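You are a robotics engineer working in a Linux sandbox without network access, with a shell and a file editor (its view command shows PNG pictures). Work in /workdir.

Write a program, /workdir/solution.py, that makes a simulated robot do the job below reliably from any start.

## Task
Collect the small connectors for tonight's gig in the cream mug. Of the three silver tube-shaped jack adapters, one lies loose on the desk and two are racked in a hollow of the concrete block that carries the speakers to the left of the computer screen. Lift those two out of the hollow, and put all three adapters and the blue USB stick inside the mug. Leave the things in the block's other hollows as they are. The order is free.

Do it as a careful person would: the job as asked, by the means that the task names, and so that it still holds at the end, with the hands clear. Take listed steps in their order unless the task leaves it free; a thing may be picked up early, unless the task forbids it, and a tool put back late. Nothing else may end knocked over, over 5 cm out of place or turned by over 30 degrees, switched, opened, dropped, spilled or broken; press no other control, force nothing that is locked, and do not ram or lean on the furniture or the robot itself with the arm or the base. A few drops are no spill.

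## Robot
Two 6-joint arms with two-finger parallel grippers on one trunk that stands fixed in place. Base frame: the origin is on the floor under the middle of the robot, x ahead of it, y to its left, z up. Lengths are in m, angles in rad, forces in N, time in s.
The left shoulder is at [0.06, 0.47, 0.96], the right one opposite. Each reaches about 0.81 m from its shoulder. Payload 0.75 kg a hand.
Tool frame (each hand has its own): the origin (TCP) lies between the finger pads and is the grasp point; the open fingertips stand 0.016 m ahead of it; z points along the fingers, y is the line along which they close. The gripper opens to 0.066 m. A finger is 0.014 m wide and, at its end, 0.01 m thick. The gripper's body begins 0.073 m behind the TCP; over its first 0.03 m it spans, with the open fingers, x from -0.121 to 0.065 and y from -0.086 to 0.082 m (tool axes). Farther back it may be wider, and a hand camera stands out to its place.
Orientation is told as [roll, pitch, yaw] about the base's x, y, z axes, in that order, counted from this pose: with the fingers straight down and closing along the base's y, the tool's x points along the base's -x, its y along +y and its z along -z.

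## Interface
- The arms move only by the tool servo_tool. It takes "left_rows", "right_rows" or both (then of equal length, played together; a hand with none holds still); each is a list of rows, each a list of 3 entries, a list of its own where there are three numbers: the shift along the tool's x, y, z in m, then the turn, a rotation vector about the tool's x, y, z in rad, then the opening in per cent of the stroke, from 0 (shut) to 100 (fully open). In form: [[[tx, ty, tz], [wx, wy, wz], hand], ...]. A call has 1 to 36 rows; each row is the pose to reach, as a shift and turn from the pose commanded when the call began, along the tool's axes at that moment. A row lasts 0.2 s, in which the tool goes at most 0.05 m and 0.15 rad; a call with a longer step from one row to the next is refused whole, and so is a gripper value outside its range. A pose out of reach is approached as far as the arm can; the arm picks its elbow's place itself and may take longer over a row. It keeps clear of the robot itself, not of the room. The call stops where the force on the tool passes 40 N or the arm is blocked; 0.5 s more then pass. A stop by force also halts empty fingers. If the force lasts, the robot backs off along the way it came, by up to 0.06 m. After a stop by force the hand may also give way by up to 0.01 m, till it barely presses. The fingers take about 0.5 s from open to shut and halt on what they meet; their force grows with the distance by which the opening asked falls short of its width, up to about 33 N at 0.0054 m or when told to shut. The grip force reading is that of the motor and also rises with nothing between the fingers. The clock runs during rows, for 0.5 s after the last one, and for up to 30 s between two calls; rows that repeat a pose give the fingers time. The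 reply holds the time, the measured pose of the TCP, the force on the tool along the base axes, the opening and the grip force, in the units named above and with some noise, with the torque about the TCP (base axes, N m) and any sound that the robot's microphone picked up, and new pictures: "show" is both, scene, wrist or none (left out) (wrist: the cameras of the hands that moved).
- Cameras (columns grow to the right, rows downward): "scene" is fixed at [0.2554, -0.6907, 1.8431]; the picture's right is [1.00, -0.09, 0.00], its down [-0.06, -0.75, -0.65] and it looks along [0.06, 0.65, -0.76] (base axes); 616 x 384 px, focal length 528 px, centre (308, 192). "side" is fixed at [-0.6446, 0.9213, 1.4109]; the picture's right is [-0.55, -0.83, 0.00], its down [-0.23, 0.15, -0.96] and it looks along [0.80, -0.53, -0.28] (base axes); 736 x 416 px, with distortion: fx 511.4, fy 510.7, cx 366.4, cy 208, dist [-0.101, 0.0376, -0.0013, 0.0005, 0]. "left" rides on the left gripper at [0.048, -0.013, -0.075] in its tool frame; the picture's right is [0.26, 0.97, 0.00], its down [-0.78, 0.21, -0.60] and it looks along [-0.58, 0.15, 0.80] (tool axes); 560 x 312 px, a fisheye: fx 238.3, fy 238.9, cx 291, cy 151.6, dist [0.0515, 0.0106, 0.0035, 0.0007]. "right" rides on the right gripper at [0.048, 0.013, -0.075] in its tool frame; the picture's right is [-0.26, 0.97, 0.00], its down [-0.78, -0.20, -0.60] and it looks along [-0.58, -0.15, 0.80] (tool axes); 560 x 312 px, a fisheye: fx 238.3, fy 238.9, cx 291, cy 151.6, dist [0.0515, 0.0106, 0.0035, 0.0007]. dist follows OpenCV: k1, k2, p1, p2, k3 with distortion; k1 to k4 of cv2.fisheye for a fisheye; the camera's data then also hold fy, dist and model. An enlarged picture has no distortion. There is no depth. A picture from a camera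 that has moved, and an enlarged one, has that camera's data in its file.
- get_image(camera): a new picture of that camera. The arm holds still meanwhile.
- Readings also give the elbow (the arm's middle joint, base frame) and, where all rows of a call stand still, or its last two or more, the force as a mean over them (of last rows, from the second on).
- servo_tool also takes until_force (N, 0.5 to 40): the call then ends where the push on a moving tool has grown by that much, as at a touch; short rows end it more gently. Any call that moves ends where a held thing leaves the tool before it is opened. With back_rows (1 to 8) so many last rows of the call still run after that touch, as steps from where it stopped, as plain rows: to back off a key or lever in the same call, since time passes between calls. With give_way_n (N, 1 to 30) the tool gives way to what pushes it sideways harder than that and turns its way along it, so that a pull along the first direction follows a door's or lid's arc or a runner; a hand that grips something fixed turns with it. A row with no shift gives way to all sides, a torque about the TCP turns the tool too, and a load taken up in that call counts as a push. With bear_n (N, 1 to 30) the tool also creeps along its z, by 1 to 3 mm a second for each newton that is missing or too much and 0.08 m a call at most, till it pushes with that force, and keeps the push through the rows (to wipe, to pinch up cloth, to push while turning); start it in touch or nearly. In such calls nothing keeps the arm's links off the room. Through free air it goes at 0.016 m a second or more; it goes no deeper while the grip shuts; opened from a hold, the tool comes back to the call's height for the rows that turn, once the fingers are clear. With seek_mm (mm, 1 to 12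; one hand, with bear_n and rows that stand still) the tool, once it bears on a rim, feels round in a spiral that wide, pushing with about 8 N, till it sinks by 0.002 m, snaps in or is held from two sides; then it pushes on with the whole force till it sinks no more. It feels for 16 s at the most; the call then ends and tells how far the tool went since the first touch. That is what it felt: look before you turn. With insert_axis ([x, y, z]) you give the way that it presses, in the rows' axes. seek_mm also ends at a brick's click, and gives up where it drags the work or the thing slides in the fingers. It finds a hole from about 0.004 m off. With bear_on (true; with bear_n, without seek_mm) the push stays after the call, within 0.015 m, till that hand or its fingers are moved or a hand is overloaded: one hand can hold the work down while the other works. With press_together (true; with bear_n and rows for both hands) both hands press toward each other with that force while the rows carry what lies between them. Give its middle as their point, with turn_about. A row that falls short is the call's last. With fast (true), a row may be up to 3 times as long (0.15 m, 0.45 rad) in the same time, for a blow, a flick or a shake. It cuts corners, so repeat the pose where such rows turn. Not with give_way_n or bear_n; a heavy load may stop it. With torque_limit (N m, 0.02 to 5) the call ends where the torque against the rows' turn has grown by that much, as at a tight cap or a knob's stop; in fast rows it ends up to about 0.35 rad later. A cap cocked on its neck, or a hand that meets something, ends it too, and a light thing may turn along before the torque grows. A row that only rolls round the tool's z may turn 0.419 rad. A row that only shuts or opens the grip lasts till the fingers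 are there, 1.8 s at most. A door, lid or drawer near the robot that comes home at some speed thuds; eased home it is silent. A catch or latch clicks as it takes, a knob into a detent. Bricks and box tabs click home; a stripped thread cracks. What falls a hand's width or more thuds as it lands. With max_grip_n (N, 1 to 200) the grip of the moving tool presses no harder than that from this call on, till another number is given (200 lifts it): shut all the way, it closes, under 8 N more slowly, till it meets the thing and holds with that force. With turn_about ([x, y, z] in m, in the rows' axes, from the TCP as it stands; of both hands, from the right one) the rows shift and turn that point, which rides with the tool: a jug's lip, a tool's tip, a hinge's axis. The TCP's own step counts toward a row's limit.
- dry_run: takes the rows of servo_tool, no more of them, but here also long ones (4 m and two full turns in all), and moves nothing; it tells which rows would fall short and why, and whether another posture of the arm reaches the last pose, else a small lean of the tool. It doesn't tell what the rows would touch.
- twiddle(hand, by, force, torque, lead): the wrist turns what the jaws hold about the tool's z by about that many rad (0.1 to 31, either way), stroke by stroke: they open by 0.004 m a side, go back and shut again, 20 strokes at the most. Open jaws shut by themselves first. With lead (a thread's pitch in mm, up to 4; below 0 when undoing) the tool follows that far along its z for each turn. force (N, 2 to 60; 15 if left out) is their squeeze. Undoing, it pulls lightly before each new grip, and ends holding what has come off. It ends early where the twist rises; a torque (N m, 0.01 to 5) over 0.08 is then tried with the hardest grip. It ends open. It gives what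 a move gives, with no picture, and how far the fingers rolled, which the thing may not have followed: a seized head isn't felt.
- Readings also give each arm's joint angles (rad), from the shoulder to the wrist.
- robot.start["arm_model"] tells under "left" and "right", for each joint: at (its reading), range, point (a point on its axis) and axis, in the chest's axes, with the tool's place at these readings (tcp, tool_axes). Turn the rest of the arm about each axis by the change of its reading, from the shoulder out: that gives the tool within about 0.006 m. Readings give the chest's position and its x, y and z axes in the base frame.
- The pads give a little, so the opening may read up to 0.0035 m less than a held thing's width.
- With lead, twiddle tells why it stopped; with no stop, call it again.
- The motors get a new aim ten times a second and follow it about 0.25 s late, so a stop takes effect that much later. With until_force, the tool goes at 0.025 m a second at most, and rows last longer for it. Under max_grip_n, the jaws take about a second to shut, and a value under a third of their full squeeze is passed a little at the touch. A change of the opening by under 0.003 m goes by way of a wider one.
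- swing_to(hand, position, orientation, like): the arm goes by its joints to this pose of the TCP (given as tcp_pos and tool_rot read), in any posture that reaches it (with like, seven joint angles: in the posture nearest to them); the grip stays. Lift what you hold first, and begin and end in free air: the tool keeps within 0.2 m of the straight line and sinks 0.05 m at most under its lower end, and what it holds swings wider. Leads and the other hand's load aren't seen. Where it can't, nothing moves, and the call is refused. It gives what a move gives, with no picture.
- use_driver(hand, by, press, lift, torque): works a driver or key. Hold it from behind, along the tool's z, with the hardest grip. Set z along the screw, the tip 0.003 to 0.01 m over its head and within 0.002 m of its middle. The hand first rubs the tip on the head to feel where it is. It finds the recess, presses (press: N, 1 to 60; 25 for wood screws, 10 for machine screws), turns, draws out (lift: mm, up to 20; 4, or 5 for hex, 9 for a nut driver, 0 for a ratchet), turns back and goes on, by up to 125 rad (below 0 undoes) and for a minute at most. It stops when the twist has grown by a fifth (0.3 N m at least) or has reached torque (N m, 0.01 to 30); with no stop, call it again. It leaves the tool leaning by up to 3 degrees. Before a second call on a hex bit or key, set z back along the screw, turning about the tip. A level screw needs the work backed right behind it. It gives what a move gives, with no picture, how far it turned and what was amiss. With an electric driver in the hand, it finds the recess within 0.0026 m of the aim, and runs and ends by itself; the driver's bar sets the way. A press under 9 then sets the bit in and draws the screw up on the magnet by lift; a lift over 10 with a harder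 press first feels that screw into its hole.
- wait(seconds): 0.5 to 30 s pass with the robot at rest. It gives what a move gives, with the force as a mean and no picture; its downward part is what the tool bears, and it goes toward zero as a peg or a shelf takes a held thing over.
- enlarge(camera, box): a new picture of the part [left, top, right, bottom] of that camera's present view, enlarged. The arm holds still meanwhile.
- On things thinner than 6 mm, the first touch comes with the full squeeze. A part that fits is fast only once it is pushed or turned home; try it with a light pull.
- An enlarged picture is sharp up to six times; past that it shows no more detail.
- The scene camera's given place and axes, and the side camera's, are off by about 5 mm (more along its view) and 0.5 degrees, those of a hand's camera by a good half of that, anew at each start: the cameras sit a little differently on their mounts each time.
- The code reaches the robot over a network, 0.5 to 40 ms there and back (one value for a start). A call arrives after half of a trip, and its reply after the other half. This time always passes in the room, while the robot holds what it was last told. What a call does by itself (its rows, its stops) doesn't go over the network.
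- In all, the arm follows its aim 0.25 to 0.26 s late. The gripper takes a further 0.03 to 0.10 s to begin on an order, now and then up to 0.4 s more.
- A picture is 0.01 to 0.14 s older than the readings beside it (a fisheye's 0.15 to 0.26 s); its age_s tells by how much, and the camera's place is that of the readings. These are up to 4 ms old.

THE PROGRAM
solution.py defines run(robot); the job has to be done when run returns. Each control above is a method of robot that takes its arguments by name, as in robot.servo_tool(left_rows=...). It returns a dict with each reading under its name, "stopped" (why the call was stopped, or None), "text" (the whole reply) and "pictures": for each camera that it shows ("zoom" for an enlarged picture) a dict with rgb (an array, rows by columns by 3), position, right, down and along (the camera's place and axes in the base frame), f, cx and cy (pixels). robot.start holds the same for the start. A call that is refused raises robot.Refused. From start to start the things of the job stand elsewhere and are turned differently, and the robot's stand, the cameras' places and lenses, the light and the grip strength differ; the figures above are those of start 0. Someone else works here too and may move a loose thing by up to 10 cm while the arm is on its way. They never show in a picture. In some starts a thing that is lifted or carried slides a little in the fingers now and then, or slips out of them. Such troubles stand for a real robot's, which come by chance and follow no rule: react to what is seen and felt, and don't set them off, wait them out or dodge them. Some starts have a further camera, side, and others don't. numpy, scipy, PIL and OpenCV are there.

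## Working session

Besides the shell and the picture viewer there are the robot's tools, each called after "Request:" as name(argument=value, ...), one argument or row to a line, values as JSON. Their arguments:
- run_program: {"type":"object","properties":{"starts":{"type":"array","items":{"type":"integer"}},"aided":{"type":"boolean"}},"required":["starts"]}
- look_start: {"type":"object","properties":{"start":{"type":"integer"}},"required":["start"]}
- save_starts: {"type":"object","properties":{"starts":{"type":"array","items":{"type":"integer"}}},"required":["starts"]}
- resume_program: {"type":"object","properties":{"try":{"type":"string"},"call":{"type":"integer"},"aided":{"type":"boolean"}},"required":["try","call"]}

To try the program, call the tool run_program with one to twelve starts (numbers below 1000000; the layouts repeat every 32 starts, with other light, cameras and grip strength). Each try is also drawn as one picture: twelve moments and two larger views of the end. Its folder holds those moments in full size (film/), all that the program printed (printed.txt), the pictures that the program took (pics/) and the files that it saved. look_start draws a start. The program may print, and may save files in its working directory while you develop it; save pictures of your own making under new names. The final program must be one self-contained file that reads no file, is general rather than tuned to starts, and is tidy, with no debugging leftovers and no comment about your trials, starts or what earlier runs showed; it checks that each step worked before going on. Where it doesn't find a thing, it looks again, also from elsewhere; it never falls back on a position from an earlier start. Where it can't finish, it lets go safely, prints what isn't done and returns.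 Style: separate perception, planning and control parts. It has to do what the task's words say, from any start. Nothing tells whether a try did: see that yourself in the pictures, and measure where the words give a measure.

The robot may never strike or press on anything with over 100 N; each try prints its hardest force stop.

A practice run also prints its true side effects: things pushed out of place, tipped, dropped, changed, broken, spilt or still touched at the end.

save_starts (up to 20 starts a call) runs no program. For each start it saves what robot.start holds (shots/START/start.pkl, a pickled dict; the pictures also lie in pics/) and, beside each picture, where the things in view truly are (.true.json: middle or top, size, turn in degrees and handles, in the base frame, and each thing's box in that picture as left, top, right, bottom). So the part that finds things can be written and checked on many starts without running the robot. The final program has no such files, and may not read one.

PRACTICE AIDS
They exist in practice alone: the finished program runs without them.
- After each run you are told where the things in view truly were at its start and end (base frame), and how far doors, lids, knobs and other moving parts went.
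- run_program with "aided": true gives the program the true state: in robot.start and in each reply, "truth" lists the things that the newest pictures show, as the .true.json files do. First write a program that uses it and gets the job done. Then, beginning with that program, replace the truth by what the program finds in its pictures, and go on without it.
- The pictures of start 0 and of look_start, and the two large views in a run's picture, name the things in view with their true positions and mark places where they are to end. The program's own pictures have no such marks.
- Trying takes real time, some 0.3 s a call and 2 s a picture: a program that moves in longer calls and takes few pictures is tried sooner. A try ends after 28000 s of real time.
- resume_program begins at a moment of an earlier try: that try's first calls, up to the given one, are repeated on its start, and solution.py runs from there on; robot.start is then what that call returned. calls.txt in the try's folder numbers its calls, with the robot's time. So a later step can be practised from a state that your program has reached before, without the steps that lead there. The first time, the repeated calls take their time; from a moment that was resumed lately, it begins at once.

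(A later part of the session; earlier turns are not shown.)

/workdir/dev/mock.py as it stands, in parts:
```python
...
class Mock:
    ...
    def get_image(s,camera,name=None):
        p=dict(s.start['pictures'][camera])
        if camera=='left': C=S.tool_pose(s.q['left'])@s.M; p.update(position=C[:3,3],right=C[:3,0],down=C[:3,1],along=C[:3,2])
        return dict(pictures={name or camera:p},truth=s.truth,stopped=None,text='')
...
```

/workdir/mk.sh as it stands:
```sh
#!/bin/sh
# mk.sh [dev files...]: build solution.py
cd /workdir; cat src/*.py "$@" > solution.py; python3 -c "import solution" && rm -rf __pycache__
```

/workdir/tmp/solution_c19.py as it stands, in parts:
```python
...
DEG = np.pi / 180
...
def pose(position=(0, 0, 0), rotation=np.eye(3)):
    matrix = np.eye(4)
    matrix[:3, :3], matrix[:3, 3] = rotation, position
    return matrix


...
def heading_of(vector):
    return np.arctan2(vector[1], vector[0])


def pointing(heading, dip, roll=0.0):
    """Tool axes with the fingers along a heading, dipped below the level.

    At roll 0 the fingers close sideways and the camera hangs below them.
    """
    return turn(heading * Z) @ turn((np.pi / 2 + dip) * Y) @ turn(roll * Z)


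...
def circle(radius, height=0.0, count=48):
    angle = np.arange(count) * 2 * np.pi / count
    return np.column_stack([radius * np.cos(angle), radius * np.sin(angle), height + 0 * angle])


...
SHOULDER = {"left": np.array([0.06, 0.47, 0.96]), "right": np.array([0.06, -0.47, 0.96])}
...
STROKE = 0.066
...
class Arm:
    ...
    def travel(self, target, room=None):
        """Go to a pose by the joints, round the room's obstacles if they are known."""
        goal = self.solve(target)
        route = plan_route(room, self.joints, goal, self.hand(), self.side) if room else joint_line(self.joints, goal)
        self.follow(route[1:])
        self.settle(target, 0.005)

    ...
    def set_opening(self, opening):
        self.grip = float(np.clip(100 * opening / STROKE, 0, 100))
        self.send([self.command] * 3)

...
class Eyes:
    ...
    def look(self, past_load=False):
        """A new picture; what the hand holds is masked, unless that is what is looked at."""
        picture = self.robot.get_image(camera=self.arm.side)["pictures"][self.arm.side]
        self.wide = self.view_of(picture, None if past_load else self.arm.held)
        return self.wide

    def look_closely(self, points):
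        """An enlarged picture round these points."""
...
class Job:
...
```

```bash
cd /workdir; cat > tmp/peek.py <<'E'


def run(robot):
    job = Job(robot)
    foot = np.array([0.455, -0.033, 0.8])
    arm = job.helper.arm
    arm.set_opening(STROKE)
    heading = heading_of(foot - SHOULDER["right"])
    for dip, off, height in ((55, (-0.0, -0.0), 0.29), (55, (-0.03, -0.03), 0.29), (55, (0.02, -0.03), 0.27)):
        axes = pointing(heading, dip * DEG)
        camera = foot + [*off, height]
        tool = pose(camera - axes @ np.array([0.048, 0.013, -0.075]), axes)
        try:
            arm.travel(tool)
        except Setback as s:
            print("setback", s)
            continue
        reply = robot.get_image(camera="right")
        for thing in reply.get("truth", []):
            if any(w in str(thing.get("name")) for w in ("adapter", "stick", "mug")):
                print(str(thing)[:110])
        job.helper.look()
        job.helper.look_closely(foot + circle(0.06, 0.09))
        print("--")
E
./mk.sh tmp/peek.py
```

```text
(no output)
```

Request:
resume_program(
  try="087_start407",
  call=228,
  aided=true,
)

```text
start 407: the program ran to its end; ended at 433 s after 12 calls; force stops 0; side effects: none; picture: runs/090_start407/film.png
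truly, at the start (base frame, m): jack adapter middle [0.642, 0.283, 1.0], turned -58.0 degrees; mug middle [0.446, -0.023, 0.847], turned 128.0 degrees; jack adapter middle [0.664, 0.25, 1.0], turned -60.0 degrees; jack adapter middle [0.474, 0.13, 0.806], turned -90.0 degrees; usb stick middle [0.546, 0.07, 0.804], turned -90.0 degrees; ctrl key middle [0.44, -0.289, 0.807], slid to -0.0 (shut 0.0, open 0.002); piano f 2 key middle [0.391, -0.119, 0.73], turned to -0.0 degrees (shut 0.0, open 3.0); piano e 2 key middle [0.392, -0.097, 0.73], turned to -0.0 degrees (shut 0.0, open 3.0); piano g 2 key middle [0.392, -0.143, 0.73], turned to -0.0 degrees (shut 0.0, open 3.0); piano d 2 key middle [0.393, -0.072, 0.731], turned to -0.0 degrees (shut 0.0, open 3.0); fn key middle [0.439, -0.313, 0.807], slid to -0.0 (shut 0.0, open 0.002); shift key middle [0.458, -0.299, 0.809], slid to -0.0 (shut 0.0, open 0.002); piano a 2 key middle [0.392, -0.167, 0.73], turned to -0.0 degrees (shut 0.0, open 3.0); piano c 2 key middle [0.392, -0.048, 0.73], turned to -0.0 degrees (shut 0.0, open 3.0); piano b 2 key middle [0.391, -0.191, 0.73], turned to -0.0 degrees (shut 0.0, open 3.0); caps key middle [0.476, -0.295, 0.81], slid to -0.0 (shut 0.0, open 0.002)
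truly, at the end (base frame, m): mug middle [0.446, -0.023, 0.847], turned 128.0 degrees; jack adapter middle [0.439, -0.017, 0.831], turned -133.0 degrees; usb stick middle [0.457, -0.036, 0.824], turned 3.0 degrees; wooden wedge middle [0.751, 0.069, 1.006], turned -130.0 degrees; interface link button middle [0.575, -0.129, 0.836], slid to -0.0 (shut 0.0, open 0.002); interface cut button middle [0.605, -0.129, 0.842], slid to -0.0 (shut 0.0, open 0.002); interface 48v button middle [0.636, -0.13, 0.848], slid to -0.0 (shut 0.0, open 0.002); pocket tuner middle [0.711, 0.176, 1.013], turned -59.0 degrees; interface mute button middle [0.574, -0.165, 0.836], slid to -0.0 (shut 0.0, open 0.002); interface phase button middle [0.605, -0.165, 0.842], slid to -0.0 (shut 0.0, open 0.002); interface pad button middle [0.635, -0.166, 0.848], slid to -0.0 (shut 0.0, open 0.002); wooden shim middle [0.695, -0.215, 0.973], turned -104.0 degrees; audio interface middle [0.631, -0.188, 0.83], turned -91.0 degrees; interface level dial middle [0.588, -0.231, 0.846], turned to 130.0 degrees (shut 0.0, open 270.0); leather pick pouch middle [0.755, -0.202, 0.982], turned -172.0 degrees; recorder record button middle [0.572, 0.242, 0.875], slid to -0.0 (shut 0.0, open 0.002)
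truly, parts that move: ctrl key slides from 0 (shut) to 2 (open) mm: -0 at the start, -0 to -0 on the way, -0 at the end; piano f 2 key turns from 0 (shut) to 3 (open) degrees: -0 at the start, -0 to -0 on the way, -0 at the end; piano e 2 key turns from 0 (shut) to 3 (open) degrees: -0 at the start, -0 to -0 on the way, -0 at the end; piano g 2 key turns from 0 (shut) to 3 (open) degrees: -0 at the start, -0 to -0 on the way, -0 at the end; piano d 2 key turns from 0 (shut) to 3 (open) degrees: -0 at the start, -0 to -0 on the way, -0 at the end; fn key slides from 0 (shut) to 2 (open) mm: -0 at the start, -0 to -0 on the way, -0 at the end; shift key slides from 0 (shut) to 2 (open) mm: -0 at the start, -0 to -0 on the way, -0 at the end; piano a 2 key turns from 0 (shut) to 3 (open) degrees: -0 at the start, -0 to -0 on the way, -0 at the end
setback a pose is out of reach
{'name': 'jack adapter', 'centre': [0.46, -0.04, 0.812], 'size': [0.013, 0.011, 0.048], 'yaw': -130.0, 'tilt':
{'name': 'mug', 'centre': [0.446, -0.023, 0.847], 'size': [0.116, 0.078, 0.095], 'yaw': 128.0, 'tilt': 0, 'foo
{'name': 'jack adapter', 'centre': [0.439, -0.017, 0.831], 'size': [0.013, 0.011, 0.048], 'yaw': -133.0, 'tilt
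{'name': 'jack adapter', 'centre': [0.463, -0.049, 0.816], 'size': [0.013, 0.011, 0.048], 'yaw': -39.0, 'tilt'
{'name': 'usb stick', 'centre': [0.457, -0.036, 0.824], 'size': [0.018, 0.009, 0.052], 'yaw': 3.0, 'tilt': 86,
--
{'name': 'mug', 'centre': [0.446, -0.023, 0.847], 'size': [0.116, 0.078, 0.095], 'yaw': 128.0, 'tilt': 0, 'foo
{'name': 'jack adapter', 'centre': [0.439, -0.017, 0.831], 'size': [0.013, 0.011, 0.048], 'yaw': -133.0, 'tilt
{'name': 'usb stick', 'centre': [0.457, -0.036, 0.824], 'size': [0.018, 0.009, 0.052], 'yaw': 3.0, 'tilt': 86,
--
```

```bash
cd /workdir; ./mk.sh; cmp solution.py tmp/solution_c19.py && echo "restored c19"; ls runs/090_start407/pics
```

```text
restored c19
273_right.json
273_right.png
274_right.json
274_right.png
275_zoom.json
275_zoom.png
278_right.json
278_right.png
279_right.json
279_right.png
280_zoom.json
280_zoom.png
```

```bash
cd /workdir; cmp solution.py tmp/solution_c19.py && echo "c19 in place"
```

```text
c19 in place
```

Request:
run_program(
  starts=[410,411,412,413,414,415,416,417,418,419,420,421],
)

```text
start 410: the program ran to its end; ended at 397 s after 213 calls; force stops 0; side effects: none; picture: runs/091_start410/film.png
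truly, at the start (base frame, m): jack adapter middle [0.592, 0.283, 1.0], turned -58.0 degrees; mug middle [0.38, -0.001, 0.847], turned -156.0 degrees; jack adapter middle [0.614, 0.25, 1.0], turned -60.0 degrees; jack adapter middle [0.424, 0.13, 0.806], turned -90.0 degrees; usb stick middle [0.496, 0.07, 0.804], turned -90.0 degrees; ctrl key middle [0.39, -0.289, 0.807], slid to -0.0 (shut 0.0, open 0.002); piano f 2 key middle [0.341, -0.119, 0.73], turned to -0.0 degrees (shut 0.0, open 3.0); interface link button middle [0.525, -0.129, 0.836], slid to -0.0 (shut 0.0, open 0.002); piano e 2 key middle [0.342, -0.096, 0.73], turned to -0.0 degrees (shut 0.0, open 3.0); piano g 2 key middle [0.342, -0.142, 0.73], turned to -0.0 degrees (shut 0.0, open 3.0); piano d 2 key middle [0.343, -0.072, 0.731], turned to -0.0 degrees (shut 0.0, open 3.0); interface mute button middle [0.525, -0.164, 0.836], slid to -0.0 (shut 0.0, open 0.002); shift key middle [0.408, -0.299, 0.809], slid to -0.0 (shut 0.0, open 0.002); piano c 2 key middle [0.342, -0.048, 0.73], turned to -0.0 degrees (shut 0.0, open 3.0); piano a 2 key middle [0.342, -0.167, 0.73], turned to -0.0 degrees (shut 0.0, open 3.0); fn key middle [0.389, -0.313, 0.807], slid to -0.0 (shut 0.0, open 0.002)
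truly, at the end (base frame, m): jack adapter middle [0.403, -0.011, 0.813], turned 107.0 degrees; mug middle [0.38, -0.001, 0.847], turned -156.0 degrees; jack adapter middle [0.388, 0.01, 0.812], turned -102.0 degrees; jack adapter middle [0.4, -0.001, 0.813], turned 94.0 degrees; usb stick middle [0.404, 0.017, 0.818], turned 67.0 degrees; recorder new button middle [0.51, 0.296, 0.875], slid to -0.0 (shut 0.0, open 0.002); recorder check button middle [0.514, 0.278, 0.875], slid to -0.0 (shut 0.0, open 0.002); recorder power button middle [0.506, 0.314, 0.875], slid to -0.0 (shut 0.0, open 0.002); recorder play button middle [0.518, 0.26, 0.875], slid to -0.0 (shut 0.0, open 0.002); recorder record button middle [0.522, 0.242, 0.875], slid to -0.0 (shut 0.0, open 0.002); portable recorder middle [0.538, 0.283, 0.848], turned -78.0 degrees; pocket tuner middle [0.661, 0.176, 1.013], turned -59.0 degrees; left key middle [0.383, -0.561, 0.807], slid to -0.0 (shut 0.0, open 0.002); down key middle [0.382, -0.58, 0.807], slid to -0.0 (shut 0.0, open 0.002); ctrl key middle [0.384, -0.529, 0.807], slid to -0.0 (shut 0.0, open 0.002); right key middle [0.382, -0.599, 0.807], slid to -0.0 (shut 0.0, open 0.002)
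truly, parts that move: ctrl key slides from 0 (shut) to 2 (open) mm: -0 at the start, -0 to -0 on the way, -0 at the end; piano f 2 key turns from 0 (shut) to 3 (open) degrees: -0 at the start, -0 to -0 on the way, -0 at the end; interface link button slides from 0 (shut) to 2 (open) mm: -0 at the start, -0 to -0 on the way, -0 at the end; piano e 2 key turns from 0 (shut) to 3 (open) degrees: -0 at the start, -0 to -0 on the way, -0 at the end; piano g 2 key turns from 0 (shut) to 3 (open) degrees: -0 at the start, -0 to -0 on the way, -0 at the end; piano d 2 key turns from 0 (shut) to 3 (open) degrees: -0 at the start, -0 to -0 on the way, -0 at the end; interface mute button slides from 0 (shut) to 2 (open) mm: -0 at the start, -0 to -0 on the way, -0 at the end; shift key slides from 0 (shut) to 2 (open) mm: -0 at the start, -0 to -0 on the way, -0 at the end
A jack adapter is in the mug.
A jack adapter is in the mug.
A jack adapter is in the mug.
A USB stick is in the mug.
All four connectors are in the mug.

start 411: the program ran to its end; ended at 458 s after 240 calls; force stops 0; side effects: none; picture: runs/091_start411/film.png
truly, at the start (base frame, m): jack adapter middle [0.642, 0.333, 1.0], turned -58.0 degrees; mug middle [0.447, 0.015, 0.847], turned 107.0 degrees; jack adapter middle [0.664, 0.3, 1.0], turned -60.0 degrees; jack adapter middle [0.474, 0.18, 0.806], turned -90.0 degrees; usb stick middle [0.546, 0.12, 0.804], turned -90.0 degrees; ctrl key middle [0.44, -0.239, 0.807], slid to -0.0 (shut 0.0, open 0.002); fn key middle [0.439, -0.263, 0.807], slid to -0.0 (shut 0.0, open 0.002); shift key middle [0.458, -0.249, 0.809], slid to -0.0 (shut 0.0, open 0.002); caps key middle [0.476, -0.245, 0.81], slid to -0.0 (shut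 0.0, open 0.002); alt key middle [0.439, -0.286, 0.807], slid to -0.0 (shut 0.0, open 0.002); z key middle [0.457, -0.279, 0.809], slid to -0.0 (shut 0.0, open 0.002); tab key middle [0.494, -0.243, 0.812], slid to -0.0 (shut 0.0, open 0.002); a key middle [0.475, -0.271, 0.81], slid to -0.0 (shut 0.0, open 0.002); x key middle [0.456, -0.298, 0.809], slid to -0.0 (shut 0.0, open 0.002); piano a 2 key middle [0.392, -0.117, 0.73], turned to -0.0 degrees (shut 0.0, open 3.0); piano g 2 key middle [0.392, -0.093, 0.73], turned to -0.0 degrees (shut 0.0, open 3.0)
truly, at the end (base frame, m): jack adapter middle [0.456, 0.009, 0.812], turned 53.0 degrees; mug middle [0.447, 0.015, 0.847], turned 107.0 degrees; jack adapter middle [0.46, -0.017, 0.812], turned -78.0 degrees; jack adapter middle [0.452, -0.008, 0.815], turned -90.0 degrees; usb stick middle [0.453, -0.001, 0.822], turned -119.0 degrees; recorder record button middle [0.572, 0.292, 0.875], slid to -0.0 (shut 0.0, open 0.002); recorder play button middle [0.568, 0.31, 0.875], slid to -0.0 (shut 0.0, open 0.002); recorder check button middle [0.564, 0.328, 0.875], slid to -0.0 (shut 0.0, open 0.002); recorder new button middle [0.56, 0.346, 0.875], slid to -0.0 (shut 0.0, open 0.002); recorder power button middle [0.556, 0.364, 0.875], slid to -0.0 (shut 0.0, open 0.002); portable recorder middle [0.588, 0.333, 0.848], turned -78.0 degrees; pocket tuner middle [0.711, 0.226, 1.013], turned -59.0 degrees; right key middle [0.432, -0.549, 0.807], slid to -0.0 (shut 0.0, open 0.002); pad 0 key middle [0.431, -0.581, 0.807], slid to -0.0 (shut 0.0, open 0.002); down key middle [0.432, -0.53, 0.807], slid to -0.0 (shut 0.0, open 0.002); left key middle [0.433, -0.511, 0.807], slid to -0.0 (shut 0.0, open 0.002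)
truly, parts that move: ctrl key slides from 0 (shut) to 2 (open) mm: -0 at the start, -0 to -0 on the way, -0 at the end; fn key slides from 0 (shut) to 2 (open) mm: -0 at the start, -0 to -0 on the way, -0 at the end; shift key slides from 0 (shut) to 2 (open) mm: -0 at the start, -0 to -0 on the way, -0 at the end; caps key slides from 0 (shut) to 2 (open) mm: -0 at the start, -0 to -0 on the way, -0 at the end; alt key slides from 0 (shut) to 2 (open) mm: -0 at the start, -0 to -0 on the way, -0 at the end; z key slides from 0 (shut) to 2 (open) mm: -0 at the start, -0 to -0 on the way, -0 at the end; tab key slides from 0 (shut) to 2 (open) mm: -0 at the start, -0 to -0 on the way, -0 at the end; a key slides from 0 (shut) to 2 (open) mm: -0 at the start, -0 to -0 on the way, -0 at the end
A jack adapter is in the mug.
A jack adapter is in the mug.
Setback: the jack adapter is not where it was
A jack adapter is in the mug.
A USB stick is in the mug.
All four connectors are in the mug.

start 412: the program ran to its end; ended at 393 s after 214 calls; force stops 0; side effects: none; picture: runs/091_start412/film.png
truly, at the start (base frame, m): jack adapter middle [0.642, 0.283, 1.0], turned -58.0 degrees; mug middle [0.456, -0.056, 0.847], turned 30.0 degrees; jack adapter middle [0.664, 0.25, 1.0], turned -60.0 degrees; jack adapter middle [0.474, 0.13, 0.806], turned -90.0 degrees; usb stick middle [0.546, 0.07, 0.804], turned -90.0 degrees; ctrl key middle [0.44, -0.289, 0.807], slid to -0.0 (shut 0.0, open 0.002); fn key middle [0.439, -0.313, 0.807], slid to -0.0 (shut 0.0, open 0.002); shift key middle [0.458, -0.299, 0.809], slid to -0.0 (shut 0.0, open 0.002); alt key middle [0.439, -0.336, 0.807], slid to -0.0 (shut 0.0, open 0.002); z key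 middle [0.457, -0.329, 0.809], slid to -0.0 (shut 0.0, open 0.002); caps key middle [0.476, -0.295, 0.81], slid to -0.0 (shut 0.0, open 0.002); a key middle [0.475, -0.321, 0.81], slid to -0.0 (shut 0.0, open 0.002); x key middle [0.456, -0.348, 0.809], slid to -0.0 (shut 0.0, open 0.002); tab key middle [0.494, -0.293, 0.812], slid to -0.0 (shut 0.0, open 0.002); s key middle [0.475, -0.339, 0.81], slid to -0.0 (shut 0.0, open 0.002); q key middle [0.494, -0.316, 0.812], slid to -0.0 (shut 0.0, open 0.002)
truly, at the end (base frame, m): jack adapter middle [0.522, -0.049, 0.813], turned 174.0 degrees; mug middle [0.527, -0.043, 0.847], turned 32.0 degrees; jack adapter middle [0.487, -0.04, 0.831], turned -58.0 degrees; jack adapter middle [0.496, -0.047, 0.813], turned -8.0 degrees; usb stick middle [0.518, -0.057, 0.824], turned 47.0 degrees; recorder new button middle [0.56, 0.296, 0.875], slid to -0.0 (shut 0.0, open 0.002); recorder check button middle [0.564, 0.278, 0.875], slid to -0.0 (shut 0.0, open 0.002); recorder power button middle [0.556, 0.314, 0.875], slid to -0.0 (shut 0.0, open 0.002); recorder play button middle [0.568, 0.26, 0.875], slid to -0.0 (shut 0.0, open 0.002); recorder record button middle [0.572, 0.242, 0.875], slid to -0.0 (shut 0.0, open 0.002); portable recorder middle [0.588, 0.283, 0.848], turned -78.0 degrees; pocket tuner middle [0.711, 0.176, 1.013], turned -59.0 degrees; left key middle [0.433, -0.561, 0.807], slid to -0.0 (shut 0.0, open 0.002); ctrl key middle [0.434, -0.529, 0.807], slid to -0.0 (shut 0.0, open 0.002); down key middle [0.432, -0.58, 0.807], slid to -0.0 (shut 0.0, open 0.002); right key middle [0.432, -0.599, 0.807], slid to -0.0 (shut 0.0, open 0.002)
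truly, parts that move: ctrl key slides from 0 (shut) to 2 (open) mm: -0 at the start, -0 to -0 on the way, -0 at the end; fn key slides from 0 (shut) to 2 (open) mm: -0 at the start, -0 to -0 on the way, -0 at the end; shift key slides from 0 (shut) to 2 (open) mm: -0 at the start, -0 to -0 on the way, -0 at the end; alt key slides from 0 (shut) to 2 (open) mm: -0 at the start, -0 to -0 on the way, -0 at the end; z key slides from 0 (shut) to 2 (open) mm: -0 at the start, -0 to -0 on the way, -0 at the end; caps key slides from 0 (shut) to 2 (open) mm: -0 at the start, -0 to -0 on the way, -0 at the end; a key slides from 0 (shut) to 2 (open) mm: -0 at the start, -0 to -0 on the way, -0 at the end; x key slides from 0 (shut) to 2 (open) mm: -0 at the start, -0 to -0 on the way, -0 at the end
A jack adapter is in the mug.
A jack adapter is in the mug.
A jack adapter is in the mug.
A USB stick is in the mug.
All four connectors are in the mug.

start 413: the program ran to its end; ended at 391 s after 213 calls; force stops 0; side effects: none; picture: runs/091_start413/film.png
truly, at the start (base frame, m): jack adapter middle [0.642, 0.283, 1.0], turned -58.0 degrees; mug middle [0.419, 0.01, 0.847], turned 29.0 degrees; jack adapter middle [0.664, 0.25, 1.0], turned -60.0 degrees; jack adapter middle [0.474, 0.13, 0.806], turned -90.0 degrees; usb stick middle [0.546, 0.07, 0.804], turned -90.0 degrees; ctrl key middle [0.44, -0.289, 0.807], slid to -0.0 (shut 0.0, open 0.002); fn key middle [0.439, -0.313, 0.807], slid to -0.0 (shut 0.0, open 0.002); shift key middle [0.458, -0.299, 0.809], slid to -0.0 (shut 0.0, open 0.002); caps key middle [0.476, -0.295, 0.81], slid to -0.0 (shut 0.0, open 0.002); floor lamp switch middle [0.585, 0.93, 0.991], turned to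 24.0 degrees (shut 0.0, open 24.0); alt key middle [0.439, -0.336, 0.807], slid to -0.0 (shut 0.0, open 0.002); tab key middle [0.494, -0.293, 0.812], slid to -0.0 (shut 0.0, open 0.002); z key middle [0.457, -0.329, 0.809], slid to -0.0 (shut 0.0, open 0.002); a key middle [0.475, -0.321, 0.81], slid to -0.0 (shut 0.0, open 0.002); tick key middle [0.512, -0.289, 0.814], slid to -0.0 (shut 0.0, open 0.002); interface mute button middle [0.575, -0.164, 0.836], slid to -0.0 (shut 0.0, open 0.002)
truly, at the end (base frame, m): jack adapter middle [0.413, 0.014, 0.813], turned 61.0 degrees; mug middle [0.419, 0.01, 0.847], turned 29.0 degrees; jack adapter middle [0.377, 0.009, 0.831], turned -75.0 degrees; jack adapter middle [0.405, -0.006, 0.813], turned -137.0 degrees; usb stick middle [0.412, 0.007, 0.819], turned 43.0 degrees; recorder new button middle [0.56, 0.296, 0.875], slid to -0.0 (shut 0.0, open 0.002); recorder power button middle [0.556, 0.314, 0.875], slid to -0.0 (shut 0.0, open 0.002); recorder check button middle [0.564, 0.278, 0.875], slid to -0.0 (shut 0.0, open 0.002); recorder play button middle [0.568, 0.26, 0.875], slid to -0.0 (shut 0.0, open 0.002); recorder record button middle [0.572, 0.242, 0.875], slid to -0.0 (shut 0.0, open 0.002); portable recorder middle [0.588, 0.283, 0.848], turned -78.0 degrees; pocket tuner middle [0.711, 0.176, 1.013], turned -59.0 degrees; left key middle [0.433, -0.561, 0.807], slid to -0.0 (shut 0.0, open 0.002); down key middle [0.432, -0.58, 0.807], slid to -0.0 (shut 0.0, open 0.002); ctrl key middle [0.434, -0.529, 0.807], slid to -0.0 (shut 0.0, open 0.002); right key middle [0.432, -0.599, 0.807], slid to -0.0 (shut 0.0, open 0.002)
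truly, parts that move: ctrl key slides from 0 (shut) to 2 (open) mm: -0 at the start, -0 to -0 on the way, -0 at the end; fn key slides from 0 (shut) to 2 (open) mm: -0 at the start, -0 to -0 on the way, -0 at the end; shift key slides from 0 (shut) to 2 (open) mm: -0 at the start, -0 to -0 on the way, -0 at the end; caps key slides from 0 (shut) to 2 (open) mm: -0 at the start, -0 to -0 on the way, -0 at the end; floor lamp switch turns from 0 (shut) to 24 (open) degrees: 24 at the start, 24 to 24 on the way, 24 at the end; alt key slides from 0 (shut) to 2 (open) mm: -0 at the start, -0 to -0 on the way, -0 at the end; tab key slides from 0 (shut) to 2 (open) mm: -0 at the start, -0 to -0 on the way, -0 at the end; z key slides from 0 (shut) to 2 (open) mm: -0 at the start, -0 to -0 on the way, -0 at the end
A jack adapter is in the mug.
A jack adapter is in the mug.
A jack adapter is in the mug.
A USB stick is in the mug.
All four connectors are in the mug.

start 414: the program ran to its end; ended at 761 s after 412 calls; force stops 0; side effects: wooden shim tipped; wooden shim was pushed out of place; picture: runs/091_start414/film.png
truly, at the start (base frame, m): jack adapter middle [0.592, 0.283, 1.0], turned -58.0 degrees; mug middle [0.355, -0.003, 0.847], turned 172.0 degrees; jack adapter middle [0.614, 0.25, 1.0], turned -60.0 degrees; jack adapter middle [0.424, 0.13, 0.806], turned -90.0 degrees; usb stick middle [0.496, 0.07, 0.804], turned -90.0 degrees; ctrl key middle [0.39, -0.289, 0.807], slid to -0.0 (shut 0.0, open 0.002); interface link button middle [0.525, -0.129, 0.836], slid to -0.0 (shut 0.0, open 0.002); interface mute button middle [0.524, -0.165, 0.836], slid to -0.0 (shut 0.0, open 0.002); shift key middle [0.408, -0.299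, 0.809], slid to -0.0 (shut 0.0, open 0.002); piano f 2 key middle [0.341, -0.119, 0.73], turned to -0.0 degrees (shut 0.0, open 3.0); piano e 2 key middle [0.342, -0.096, 0.73], turned to -0.0 degrees (shut 0.0, open 3.0); piano g 2 key middle [0.342, -0.143, 0.73], turned to -0.0 degrees (shut 0.0, open 3.0); fn key middle [0.389, -0.313, 0.807], slid to -0.0 (shut 0.0, open 0.002); piano d 2 key middle [0.343, -0.072, 0.731], turned to -0.0 degrees (shut 0.0, open 3.0); caps key middle [0.426, -0.295, 0.81], slid to -0.0 (shut 0.0, open 0.002); piano a 2 key middle [0.342, -0.167, 0.73], turned to -0.0 degrees (shut 0.0, open 3.0)
truly, at the end (base frame, m): jack adapter middle [0.376, -0.012, 0.812], turned -69.0 degrees; mug middle [0.355, -0.003, 0.847], turned 172.0 degrees; jack adapter middle [0.382, 0.004, 0.815], turned 50.0 degrees; jack adapter middle [0.383, -0.009, 0.819], turned 11.0 degrees; usb stick middle [0.366, -0.005, 0.822], turned -127.0 degrees; recorder new button middle [0.51, 0.296, 0.875], slid to -0.0 (shut 0.0, open 0.002); recorder check button middle [0.514, 0.278, 0.875], slid to -0.0 (shut 0.0, open 0.002); recorder power button middle [0.506, 0.314, 0.875], slid to -0.0 (shut 0.0, open 0.002); recorder play button middle [0.518, 0.26, 0.875], slid to -0.0 (shut 0.0, open 0.002); recorder record button middle [0.522, 0.242, 0.875], slid to -0.0 (shut 0.0, open 0.002); portable recorder middle [0.538, 0.283, 0.848], turned -78.0 degrees; pocket tuner middle [0.661, 0.176, 1.013], turned -59.0 degrees; left key middle [0.383, -0.561, 0.807], slid to -0.0 (shut 0.0, open 0.002); down key middle [0.382, -0.58, 0.807], slid to -0.0 (shut 0.0, open 0.002); ctrl key middle [0.383, -0.529, 0.807], slid to -0.0 (shut 0.0, open 0.002); right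 key middle [0.382, -0.599, 0.807], slid to -0.0 (shut 0.0, open 0.002)
truly, parts that move: ctrl key slides from 0 (shut) to 2 (open) mm: -0 at the start, -0 to -0 on the way, -0 at the end; interface link button slides from 0 (shut) to 2 (open) mm: -0 at the start, -0 to -0 on the way, -0 at the end; interface mute button slides from 0 (shut) to 2 (open) mm: -0 at the start, -0 to -0 on the way, -0 at the end; shift key slides from 0 (shut) to 2 (open) mm: -0 at the start, -0 to -0 on the way, -0 at the end; piano f 2 key turns from 0 (shut) to 3 (open) degrees: -0 at the start, -0 to -0 on the way, -0 at the end; piano e 2 key turns from 0 (shut) to 3 (open) degrees: -0 at the start, -0 to -0 on the way, -0 at the end; piano g 2 key turns from 0 (shut) to 3 (open) degrees: -0 at the start, -0 to -0 on the way, -0 at the end; fn key slides from 0 (shut) to 2 (open) mm: -0 at the start, -0 to -0 on the way, -0 at the end
Setback: the fingers did not get the jack adapter
A jack adapter is in the mug.
Setback: the wooden shim has slipped out of the fingers
A jack adapter is in the mug.
A jack adapter is in the mug.
A USB stick is in the mug.
All four connectors are in the mug.

start 415: the program ran to its end; ended at 898 s after 511 calls; force stops 0; side effects: none; picture: runs/091_start415/film.png
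truly, at the start (base frame, m): jack adapter middle [0.642, 0.383, 1.0], turned -58.0 degrees; mug middle [0.409, -0.004, 0.847], turned -67.0 degrees; jack adapter middle [0.664, 0.35, 1.0], turned -60.0 degrees; jack adapter middle [0.474, 0.23, 0.806], turned -90.0 degrees; usb stick middle [0.546, 0.17, 0.804], turned -90.0 degrees; ctrl key middle [0.44, -0.189, 0.807], slid to -0.0 (shut 0.0, open 0.002); fn key middle [0.439, -0.213, 0.807], slid to -0.0 (shut 0.0, open 0.002); shift key middle [0.458, -0.199, 0.809], slid to -0.0 (shut 0.0, open 0.002); alt key middle [0.439, -0.236, 0.807], slid to -0.0 (shut 0.0, open 0.002); caps key middle [0.476, -0.195, 0.81], slid to -0.0 (shut 0.0, open 0.002); z key middle [0.457, -0.229, 0.809], slid to -0.0 (shut 0.0, open 0.002); a key middle [0.475, -0.221, 0.81], slid to -0.0 (shut 0.0, open 0.002); tab key middle [0.494, -0.193, 0.812], slid to -0.0 (shut 0.0, open 0.002); x key middle [0.456, -0.248, 0.809], slid to -0.0 (shut 0.0, open 0.002); s key middle [0.475, -0.239, 0.81], slid to -0.0 (shut 0.0, open 0.002); q key middle [0.494, -0.216, 0.812], slid to -0.0 (shut 0.0, open 0.002)
truly, at the end (base frame, m): jack adapter middle [0.399, 0.019, 0.812], turned -42.0 degrees; mug middle [0.409, -0.004, 0.847], turned -67.0 degrees; jack adapter middle [0.406, 0.005, 0.817], turned -116.0 degrees; usb stick middle [0.408, -0.004, 0.827], turned 132.0 degrees; recorder record button middle [0.572, 0.342, 0.875], slid to -0.0 (shut 0.0, open 0.002); recorder play button middle [0.568, 0.36, 0.875], slid to -0.0 (shut 0.0, open 0.002); recorder check button middle [0.564, 0.378, 0.875], slid to -0.0 (shut 0.0, open 0.002); recorder new button middle [0.56, 0.396, 0.875], slid to -0.0 (shut 0.0, open 0.002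); recorder power button middle [0.556, 0.414, 0.875], slid to -0.0 (shut 0.0, open 0.002); portable recorder middle [0.588, 0.383, 0.848], turned -78.0 degrees; pocket tuner middle [0.711, 0.276, 1.013], turned -59.0 degrees; piano c 2 key middle [0.392, 0.052, 0.73], turned to -0.0 degrees (shut 0.0, open 3.0); pad dot key middle [0.43, -0.559, 0.807], slid to -0.0 (shut 0.0, open 0.002); enter key middle [0.43, -0.578, 0.807], slid to -0.0 (shut 0.0, open 0.002); pad 0 key middle [0.431, -0.531, 0.807], slid to -0.0 (shut 0.0, open 0.002); piano d 2 key middle [0.393, 0.028, 0.731], turned to -0.0 degrees (shut 0.0, open 3.0)
truly, parts that move: ctrl key slides from 0 (shut) to 2 (open) mm: -0 at the start, -0 to -0 on the way, -0 at the end; fn key slides from 0 (shut) to 2 (open) mm: -0 at the start, -0 to -0 on the way, -0 at the end; shift key slides from 0 (shut) to 2 (open) mm: -0 at the start, -0 to -0 on the way, -0 at the end; alt key slides from 0 (shut) to 2 (open) mm: -0 at the start, -0 to -0 on the way, -0 at the end; caps key slides from 0 (shut) to 2 (open) mm: -0 at the start, -0 to -0 on the way, -0 at the end; z key slides from 0 (shut) to 2 (open) mm: -0 at the start, -0 to -0 on the way, -0 at the end; a key slides from 0 (shut) to 2 (open) mm: -0 at the start, -0 to -0 on the way, -0 at the end; tab key slides from 0 (shut) to 2 (open) mm: -0 at the start, -0 to -0 on the way, -0 at the end
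Setback: the fingers did not get the jack adapter
A jack adapter is in the mug.
A jack adapter is in the mug.
A jack adapter is in the mug.
A USB stick is in the mug.
All four connectors are in the mug.

start 416: the program ran to its end; ended at 374 s after 205 calls; force stops 0; side effects: none; picture: runs/091_start416/film.png
truly, at the start (base frame, m): jack adapter middle [0.592, 0.283, 1.0], turned -58.0 degrees; mug middle [0.379, -0.068, 0.847], turned -79.0 degrees; jack adapter middle [0.614, 0.25, 1.0], turned -60.0 degrees; jack adapter middle [0.424, 0.13, 0.806], turned -90.0 degrees; usb stick middle [0.496, 0.07, 0.804], turned -90.0 degrees; ctrl key middle [0.39, -0.289, 0.807], slid to -0.0 (shut 0.0, open 0.002); shift key middle [0.408, -0.299, 0.809], slid to -0.0 (shut 0.0, open 0.002); caps key middle [0.426, -0.295, 0.81], slid to -0.0 (shut 0.0, open 0.002); piano f 2 key middle [0.341, -0.119, 0.73], turned to -0.0 degrees (shut 0.0, open 3.0); piano g 2 key middle [0.342, -0.143, 0.73], turned to -0.0 degrees (shut 0.0, open 3.0); piano e 2 key middle [0.342, -0.096, 0.73], turned to -0.0 degrees (shut 0.0, open 3.0); piano a 2 key middle [0.342, -0.167, 0.73], turned to -0.0 degrees (shut 0.0, open 3.0); interface link button middle [0.525, -0.129, 0.836], slid to -0.0 (shut 0.0, open 0.002); interface mute button middle [0.524, -0.165, 0.836], slid to -0.0 (shut 0.0, open 0.002); tab key middle [0.444, -0.293, 0.812], slid to -0.0 (shut 0.0, open 0.002); piano d 2 key middle [0.343, -0.072, 0.731], turned to -0.0 degrees (shut 0.0, open 3.0)
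truly, at the end (base frame, m): jack adapter middle [0.37, -0.06, 0.812], turned -101.0 degrees; mug middle [0.379, -0.068, 0.847], turned -79.0 degrees; jack adapter middle [0.352, -0.04, 0.831], turned -117.0 degrees; jack adapter middle [0.383, -0.038, 0.813], turned 66.0 degrees; usb stick middle [0.384, -0.05, 0.82], turned -137.0 degrees; recorder new button middle [0.51, 0.296, 0.875], slid to -0.0 (shut 0.0, open 0.002); recorder check button middle [0.514, 0.278, 0.875], slid to -0.0 (shut 0.0, open 0.002); recorder power button middle [0.506, 0.314, 0.875], slid to -0.0 (shut 0.0, open 0.002); recorder play button middle [0.518, 0.26, 0.875], slid to -0.0 (shut 0.0, open 0.002); recorder record button middle [0.522, 0.242, 0.875], slid to -0.0 (shut 0.0, open 0.002); portable recorder middle [0.538, 0.283, 0.848], turned -78.0 degrees; pocket tuner middle [0.661, 0.176, 1.013], turned -59.0 degrees; left key middle [0.383, -0.561, 0.807], slid to -0.0 (shut 0.0, open 0.002); ctrl key middle [0.383, -0.529, 0.807], slid to -0.0 (shut 0.0, open 0.002); down key middle [0.382, -0.58, 0.807], slid to -0.0 (shut 0.0, open 0.002); right key middle [0.382, -0.599, 0.807], slid to -0.0 (shut 0.0, open 0.002)
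truly, parts that move: ctrl key slides from 0 (shut) to 2 (open) mm: -0 at the start, -0 to -0 on the way, -0 at the end; shift key slides from 0 (shut) to 2 (open) mm: -0 at the start, -0 to -0 on the way, -0 at the end; caps key slides from 0 (shut) to 2 (open) mm: -0 at the start, -0 to -0 on the way, -0 at the end; piano f 2 key turns from 0 (shut) to 3 (open) degrees: -0 at the start, -0 to -0 on the way, -0 at the end; piano g 2 key turns from 0 (shut) to 3 (open) degrees: -0 at the start, -0 to -0 on the way, -0 at the end; piano e 2 key turns from 0 (shut) to 3 (open) degrees: -0 at the start, -0 to -0 on the way, -0 at the end; piano a 2 key turns from 0 (shut) to 3 (open) degrees: -0 at the start, -0 to -0 on the way, -0 at the end; interface link button slides from 0 (shut) to 2 (open) mm: -0 at the start, -0 to -0 on the way, -0 at the end
A jack adapter is in the mug.
A jack adapter is in the mug.
A jack adapter is in the mug.
A USB stick is in the mug.
All four connectors are in the mug.

start 417: the program ran to its end; ended at 952 s after 528 calls; force stops 0; side effects: none; picture: runs/091_start417/film.png
truly, at the start (base frame, m): jack adapter middle [0.692, 0.283, 1.0], turned -58.0 degrees; mug middle [0.464, 0.033, 0.847], turned -85.0 degrees; jack adapter middle [0.714, 0.25, 1.0], turned -60.0 degrees; jack adapter middle [0.524, 0.13, 0.806], turned -90.0 degrees; usb stick middle [0.596, 0.07, 0.804], turned -90.0 degrees; piano e 2 key middle [0.442, -0.096, 0.73], turned to -0.0 degrees (shut 0.0, open 3.0); piano f 2 key middle [0.441, -0.119, 0.73], turned to -0.0 degrees (shut 0.0, open 3.0); piano d 2 key middle [0.443, -0.072, 0.731], turned to -0.0 degrees (shut 0.0, open 3.0); piano g 2 key middle [0.442,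 -0.142, 0.73], turned to -0.0 degrees (shut 0.0, open 3.0); piano c 2 key middle [0.442, -0.048, 0.73], turned to -0.0 degrees (shut 0.0, open 3.0); piano a 2 key middle [0.442, -0.167, 0.73], turned to -0.0 degrees (shut 0.0, open 3.0); ctrl key middle [0.49, -0.289, 0.807], slid to -0.0 (shut 0.0, open 0.002); piano b 2 key middle [0.441, -0.19, 0.73], turned to -0.0 degrees (shut 0.0, open 3.0); floor lamp switch middle [0.635, 0.93, 0.991], turned to 24.0 degrees (shut 0.0, open 24.0); piano c 3 key middle [0.442, -0.213, 0.73], turned to -0.0 degrees (shut 0.0, open 3.0); fn key middle [0.489, -0.313, 0.807], slid to -0.0 (shut 0.0, open 0.002)
truly, at the end (base frame, m): mug middle [0.467, 0.033, 0.847], turned -85.0 degrees; jack adapter middle [0.47, 0.035, 0.812], turned 93.0 degrees; jack adapter middle [0.478, 0.056, 0.818], turned -146.0 degrees; usb stick middle [0.464, 0.056, 0.824], turned -64.0 degrees; recorder power button middle [0.606, 0.314, 0.875], slid to -0.0 (shut 0.0, open 0.002); recorder new button middle [0.61, 0.296, 0.875], slid to -0.0 (shut 0.0, open 0.002); recorder check button middle [0.614, 0.278, 0.875], slid to -0.0 (shut 0.0, open 0.002); recorder play button middle [0.618, 0.26, 0.875], slid to -0.0 (shut 0.0, open 0.002); recorder record button middle [0.622, 0.242, 0.875], slid to -0.0 (shut 0.0, open 0.002); portable recorder middle [0.638, 0.283, 0.848], turned -78.0 degrees; pocket tuner middle [0.761, 0.176, 1.013], turned -59.0 degrees; left key middle [0.483, -0.561, 0.807], slid to -0.0 (shut 0.0, open 0.002); down key middle [0.482, -0.58, 0.807], slid to -0.0 (shut 0.0, open 0.002); ctrl key middle [0.484, -0.529, 0.807], slid to -0.0 (shut 0.0, open 0.002); menu key middle [0.484, -0.499, 0.807], slid to -0.0 (shut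 0.0, open 0.002)
truly, parts that move: piano e 2 key turns from 0 (shut) to 3 (open) degrees: -0 at the start, -0 to -0 on the way, -0 at the end; piano f 2 key turns from 0 (shut) to 3 (open) degrees: -0 at the start, -0 to -0 on the way, -0 at the end; piano d 2 key turns from 0 (shut) to 3 (open) degrees: -0 at the start, -0 to -0 on the way, -0 at the end; piano g 2 key turns from 0 (shut) to 3 (open) degrees: -0 at the start, -0 to -0 on the way, -0 at the end; piano c 2 key turns from 0 (shut) to 3 (open) degrees: -0 at the start, -0 to -0 on the way, -0 at the end; piano a 2 key turns from 0 (shut) to 3 (open) degrees: -0 at the start, -0 to -0 on the way, -0 at the end; ctrl key slides from 0 (shut) to 2 (open) mm: -0 at the start, -0 to -0 on the way, -0 at the end; piano b 2 key turns from 0 (shut) to 3 (open) degrees: -0 at the start, -0 to -0 on the way, -0 at the end
A jack adapter is in the mug.
Setback: the fingers did not get the jack adapter
A jack adapter is in the mug.
A jack adapter is in the mug.
A USB stick is in the mug.
All four connectors are in the mug.

start 418: the program ran to its end; ended at 448 s after 241 calls; force stops 0; side effects: none; picture: runs/091_start418/film.png
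truly, at the start (base frame, m): jack adapter middle [0.642, 0.333, 1.0], turned -58.0 degrees; mug middle [0.426, 0.073, 0.847], turned 24.0 degrees; jack adapter middle [0.664, 0.3, 1.0], turned -60.0 degrees; jack adapter middle [0.474, 0.18, 0.806], turned -90.0 degrees; usb stick middle [0.546, 0.12, 0.804], turned -90.0 degrees; ctrl key middle [0.44, -0.239, 0.807], slid to -0.0 (shut 0.0, open 0.002); piano f 2 key middle [0.391, -0.069, 0.73], turned to -0.0 degrees (shut 0.0, open 3.0); piano g 2 key middle [0.392, -0.093, 0.73], turned to -0.0 degrees (shut 0.0, open 3.0); piano e 2 key middle [0.392, -0.047, 0.73], turned to -0.0 degrees (shut 0.0, open 3.0); shift key middle [0.458, -0.249, 0.809], slid to -0.0 (shut 0.0, open 0.002); piano a 2 key middle [0.392, -0.117, 0.73], turned to -0.0 degrees (shut 0.0, open 3.0); piano d 2 key middle [0.393, -0.022, 0.731], turned to -0.0 degrees (shut 0.0, open 3.0); piano b 2 key middle [0.391, -0.141, 0.73], turned to -0.0 degrees (shut 0.0, open 3.0); caps key middle [0.476, -0.245, 0.81], slid to -0.0 (shut 0.0, open 0.002); piano c 2 key middle [0.392, 0.002, 0.73], turned to -0.0 degrees (shut 0.0, open 3.0); piano c 3 key middle [0.392, -0.163, 0.73], turned to -0.0 degrees (shut 0.0, open 3.0)
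truly, at the end (base frame, m): jack adapter middle [0.428, 0.071, 0.817], turned 30.0 degrees; mug middle [0.426, 0.073, 0.847], turned 24.0 degrees; jack adapter middle [0.417, 0.068, 0.812], turned -76.0 degrees; jack adapter middle [0.416, 0.061, 0.819], turned -12.0 degrees; usb stick middle [0.403, 0.068, 0.824], turned -154.0 degrees; recorder play button middle [0.568, 0.31, 0.875], slid to -0.0 (shut 0.0, open 0.002); recorder record button middle [0.572, 0.292, 0.875], slid to -0.0 (shut 0.0, open 0.002); recorder check button middle [0.564, 0.328, 0.875], slid to -0.0 (shut 0.0, open 0.002); recorder new button middle [0.56, 0.346, 0.875], slid to -0.0 (shut 0.0, open 0.002); recorder power button middle [0.556, 0.364, 0.875], slid to -0.0 (shut 0.0, open 0.002); portable recorder middle [0.588, 0.333, 0.848], turned -78.0 degrees; pocket tuner middle [0.711, 0.226, 1.013], turned -59.0 degrees; right key middle [0.432, -0.549, 0.807], slid to -0.0 (shut 0.0, open 0.002); pad 0 key middle [0.431, -0.581, 0.807], slid to -0.0 (shut 0.0, open 0.002); down key middle [0.432, -0.53, 0.807], slid to -0.0 (shut 0.0, open 0.002); left key middle [0.433, -0.511, 0.807], slid to -0.0 (shut 0.0, open 0.002)
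truly, parts that move: ctrl key slides from 0 (shut) to 2 (open) mm: -0 at the start, -0 to -0 on the way, -0 at the end; piano f 2 key turns from 0 (shut) to 3 (open) degrees: -0 at the start, -0 to -0 on the way, -0 at the end; piano g 2 key turns from 0 (shut) to 3 (open) degrees: -0 at the start, -0 to -0 on the way, -0 at the end; piano e 2 key turns from 0 (shut) to 3 (open) degrees: -0 at the start, -0 to -0 on the way, -0 at the end; shift key slides from 0 (shut) to 2 (open) mm: -0 at the start, -0 to -0 on the way, -0 at the end; piano a 2 key turns from 0 (shut) to 3 (open) degrees: -0 at the start, -0 to -0 on the way, -0 at the end; piano d 2 key turns from 0 (shut) to 3 (open) degrees: -0 at the start, -0 to -0 on the way, -0 at the end; piano b 2 key turns from 0 (shut) to 3 (open) degrees: -0 at the start, -0 to -0 on the way, -0 at the end
A jack adapter is in the mug.
A jack adapter is in the mug.
Setback: the jack adapter is not where it was
A jack adapter is in the mug.
A USB stick is in the mug.
All four connectors are in the mug.

start 419: the program ran to its end; ended at 446 s after 246 calls; force stops 0; side effects: none; picture: runs/091_start419/film.png
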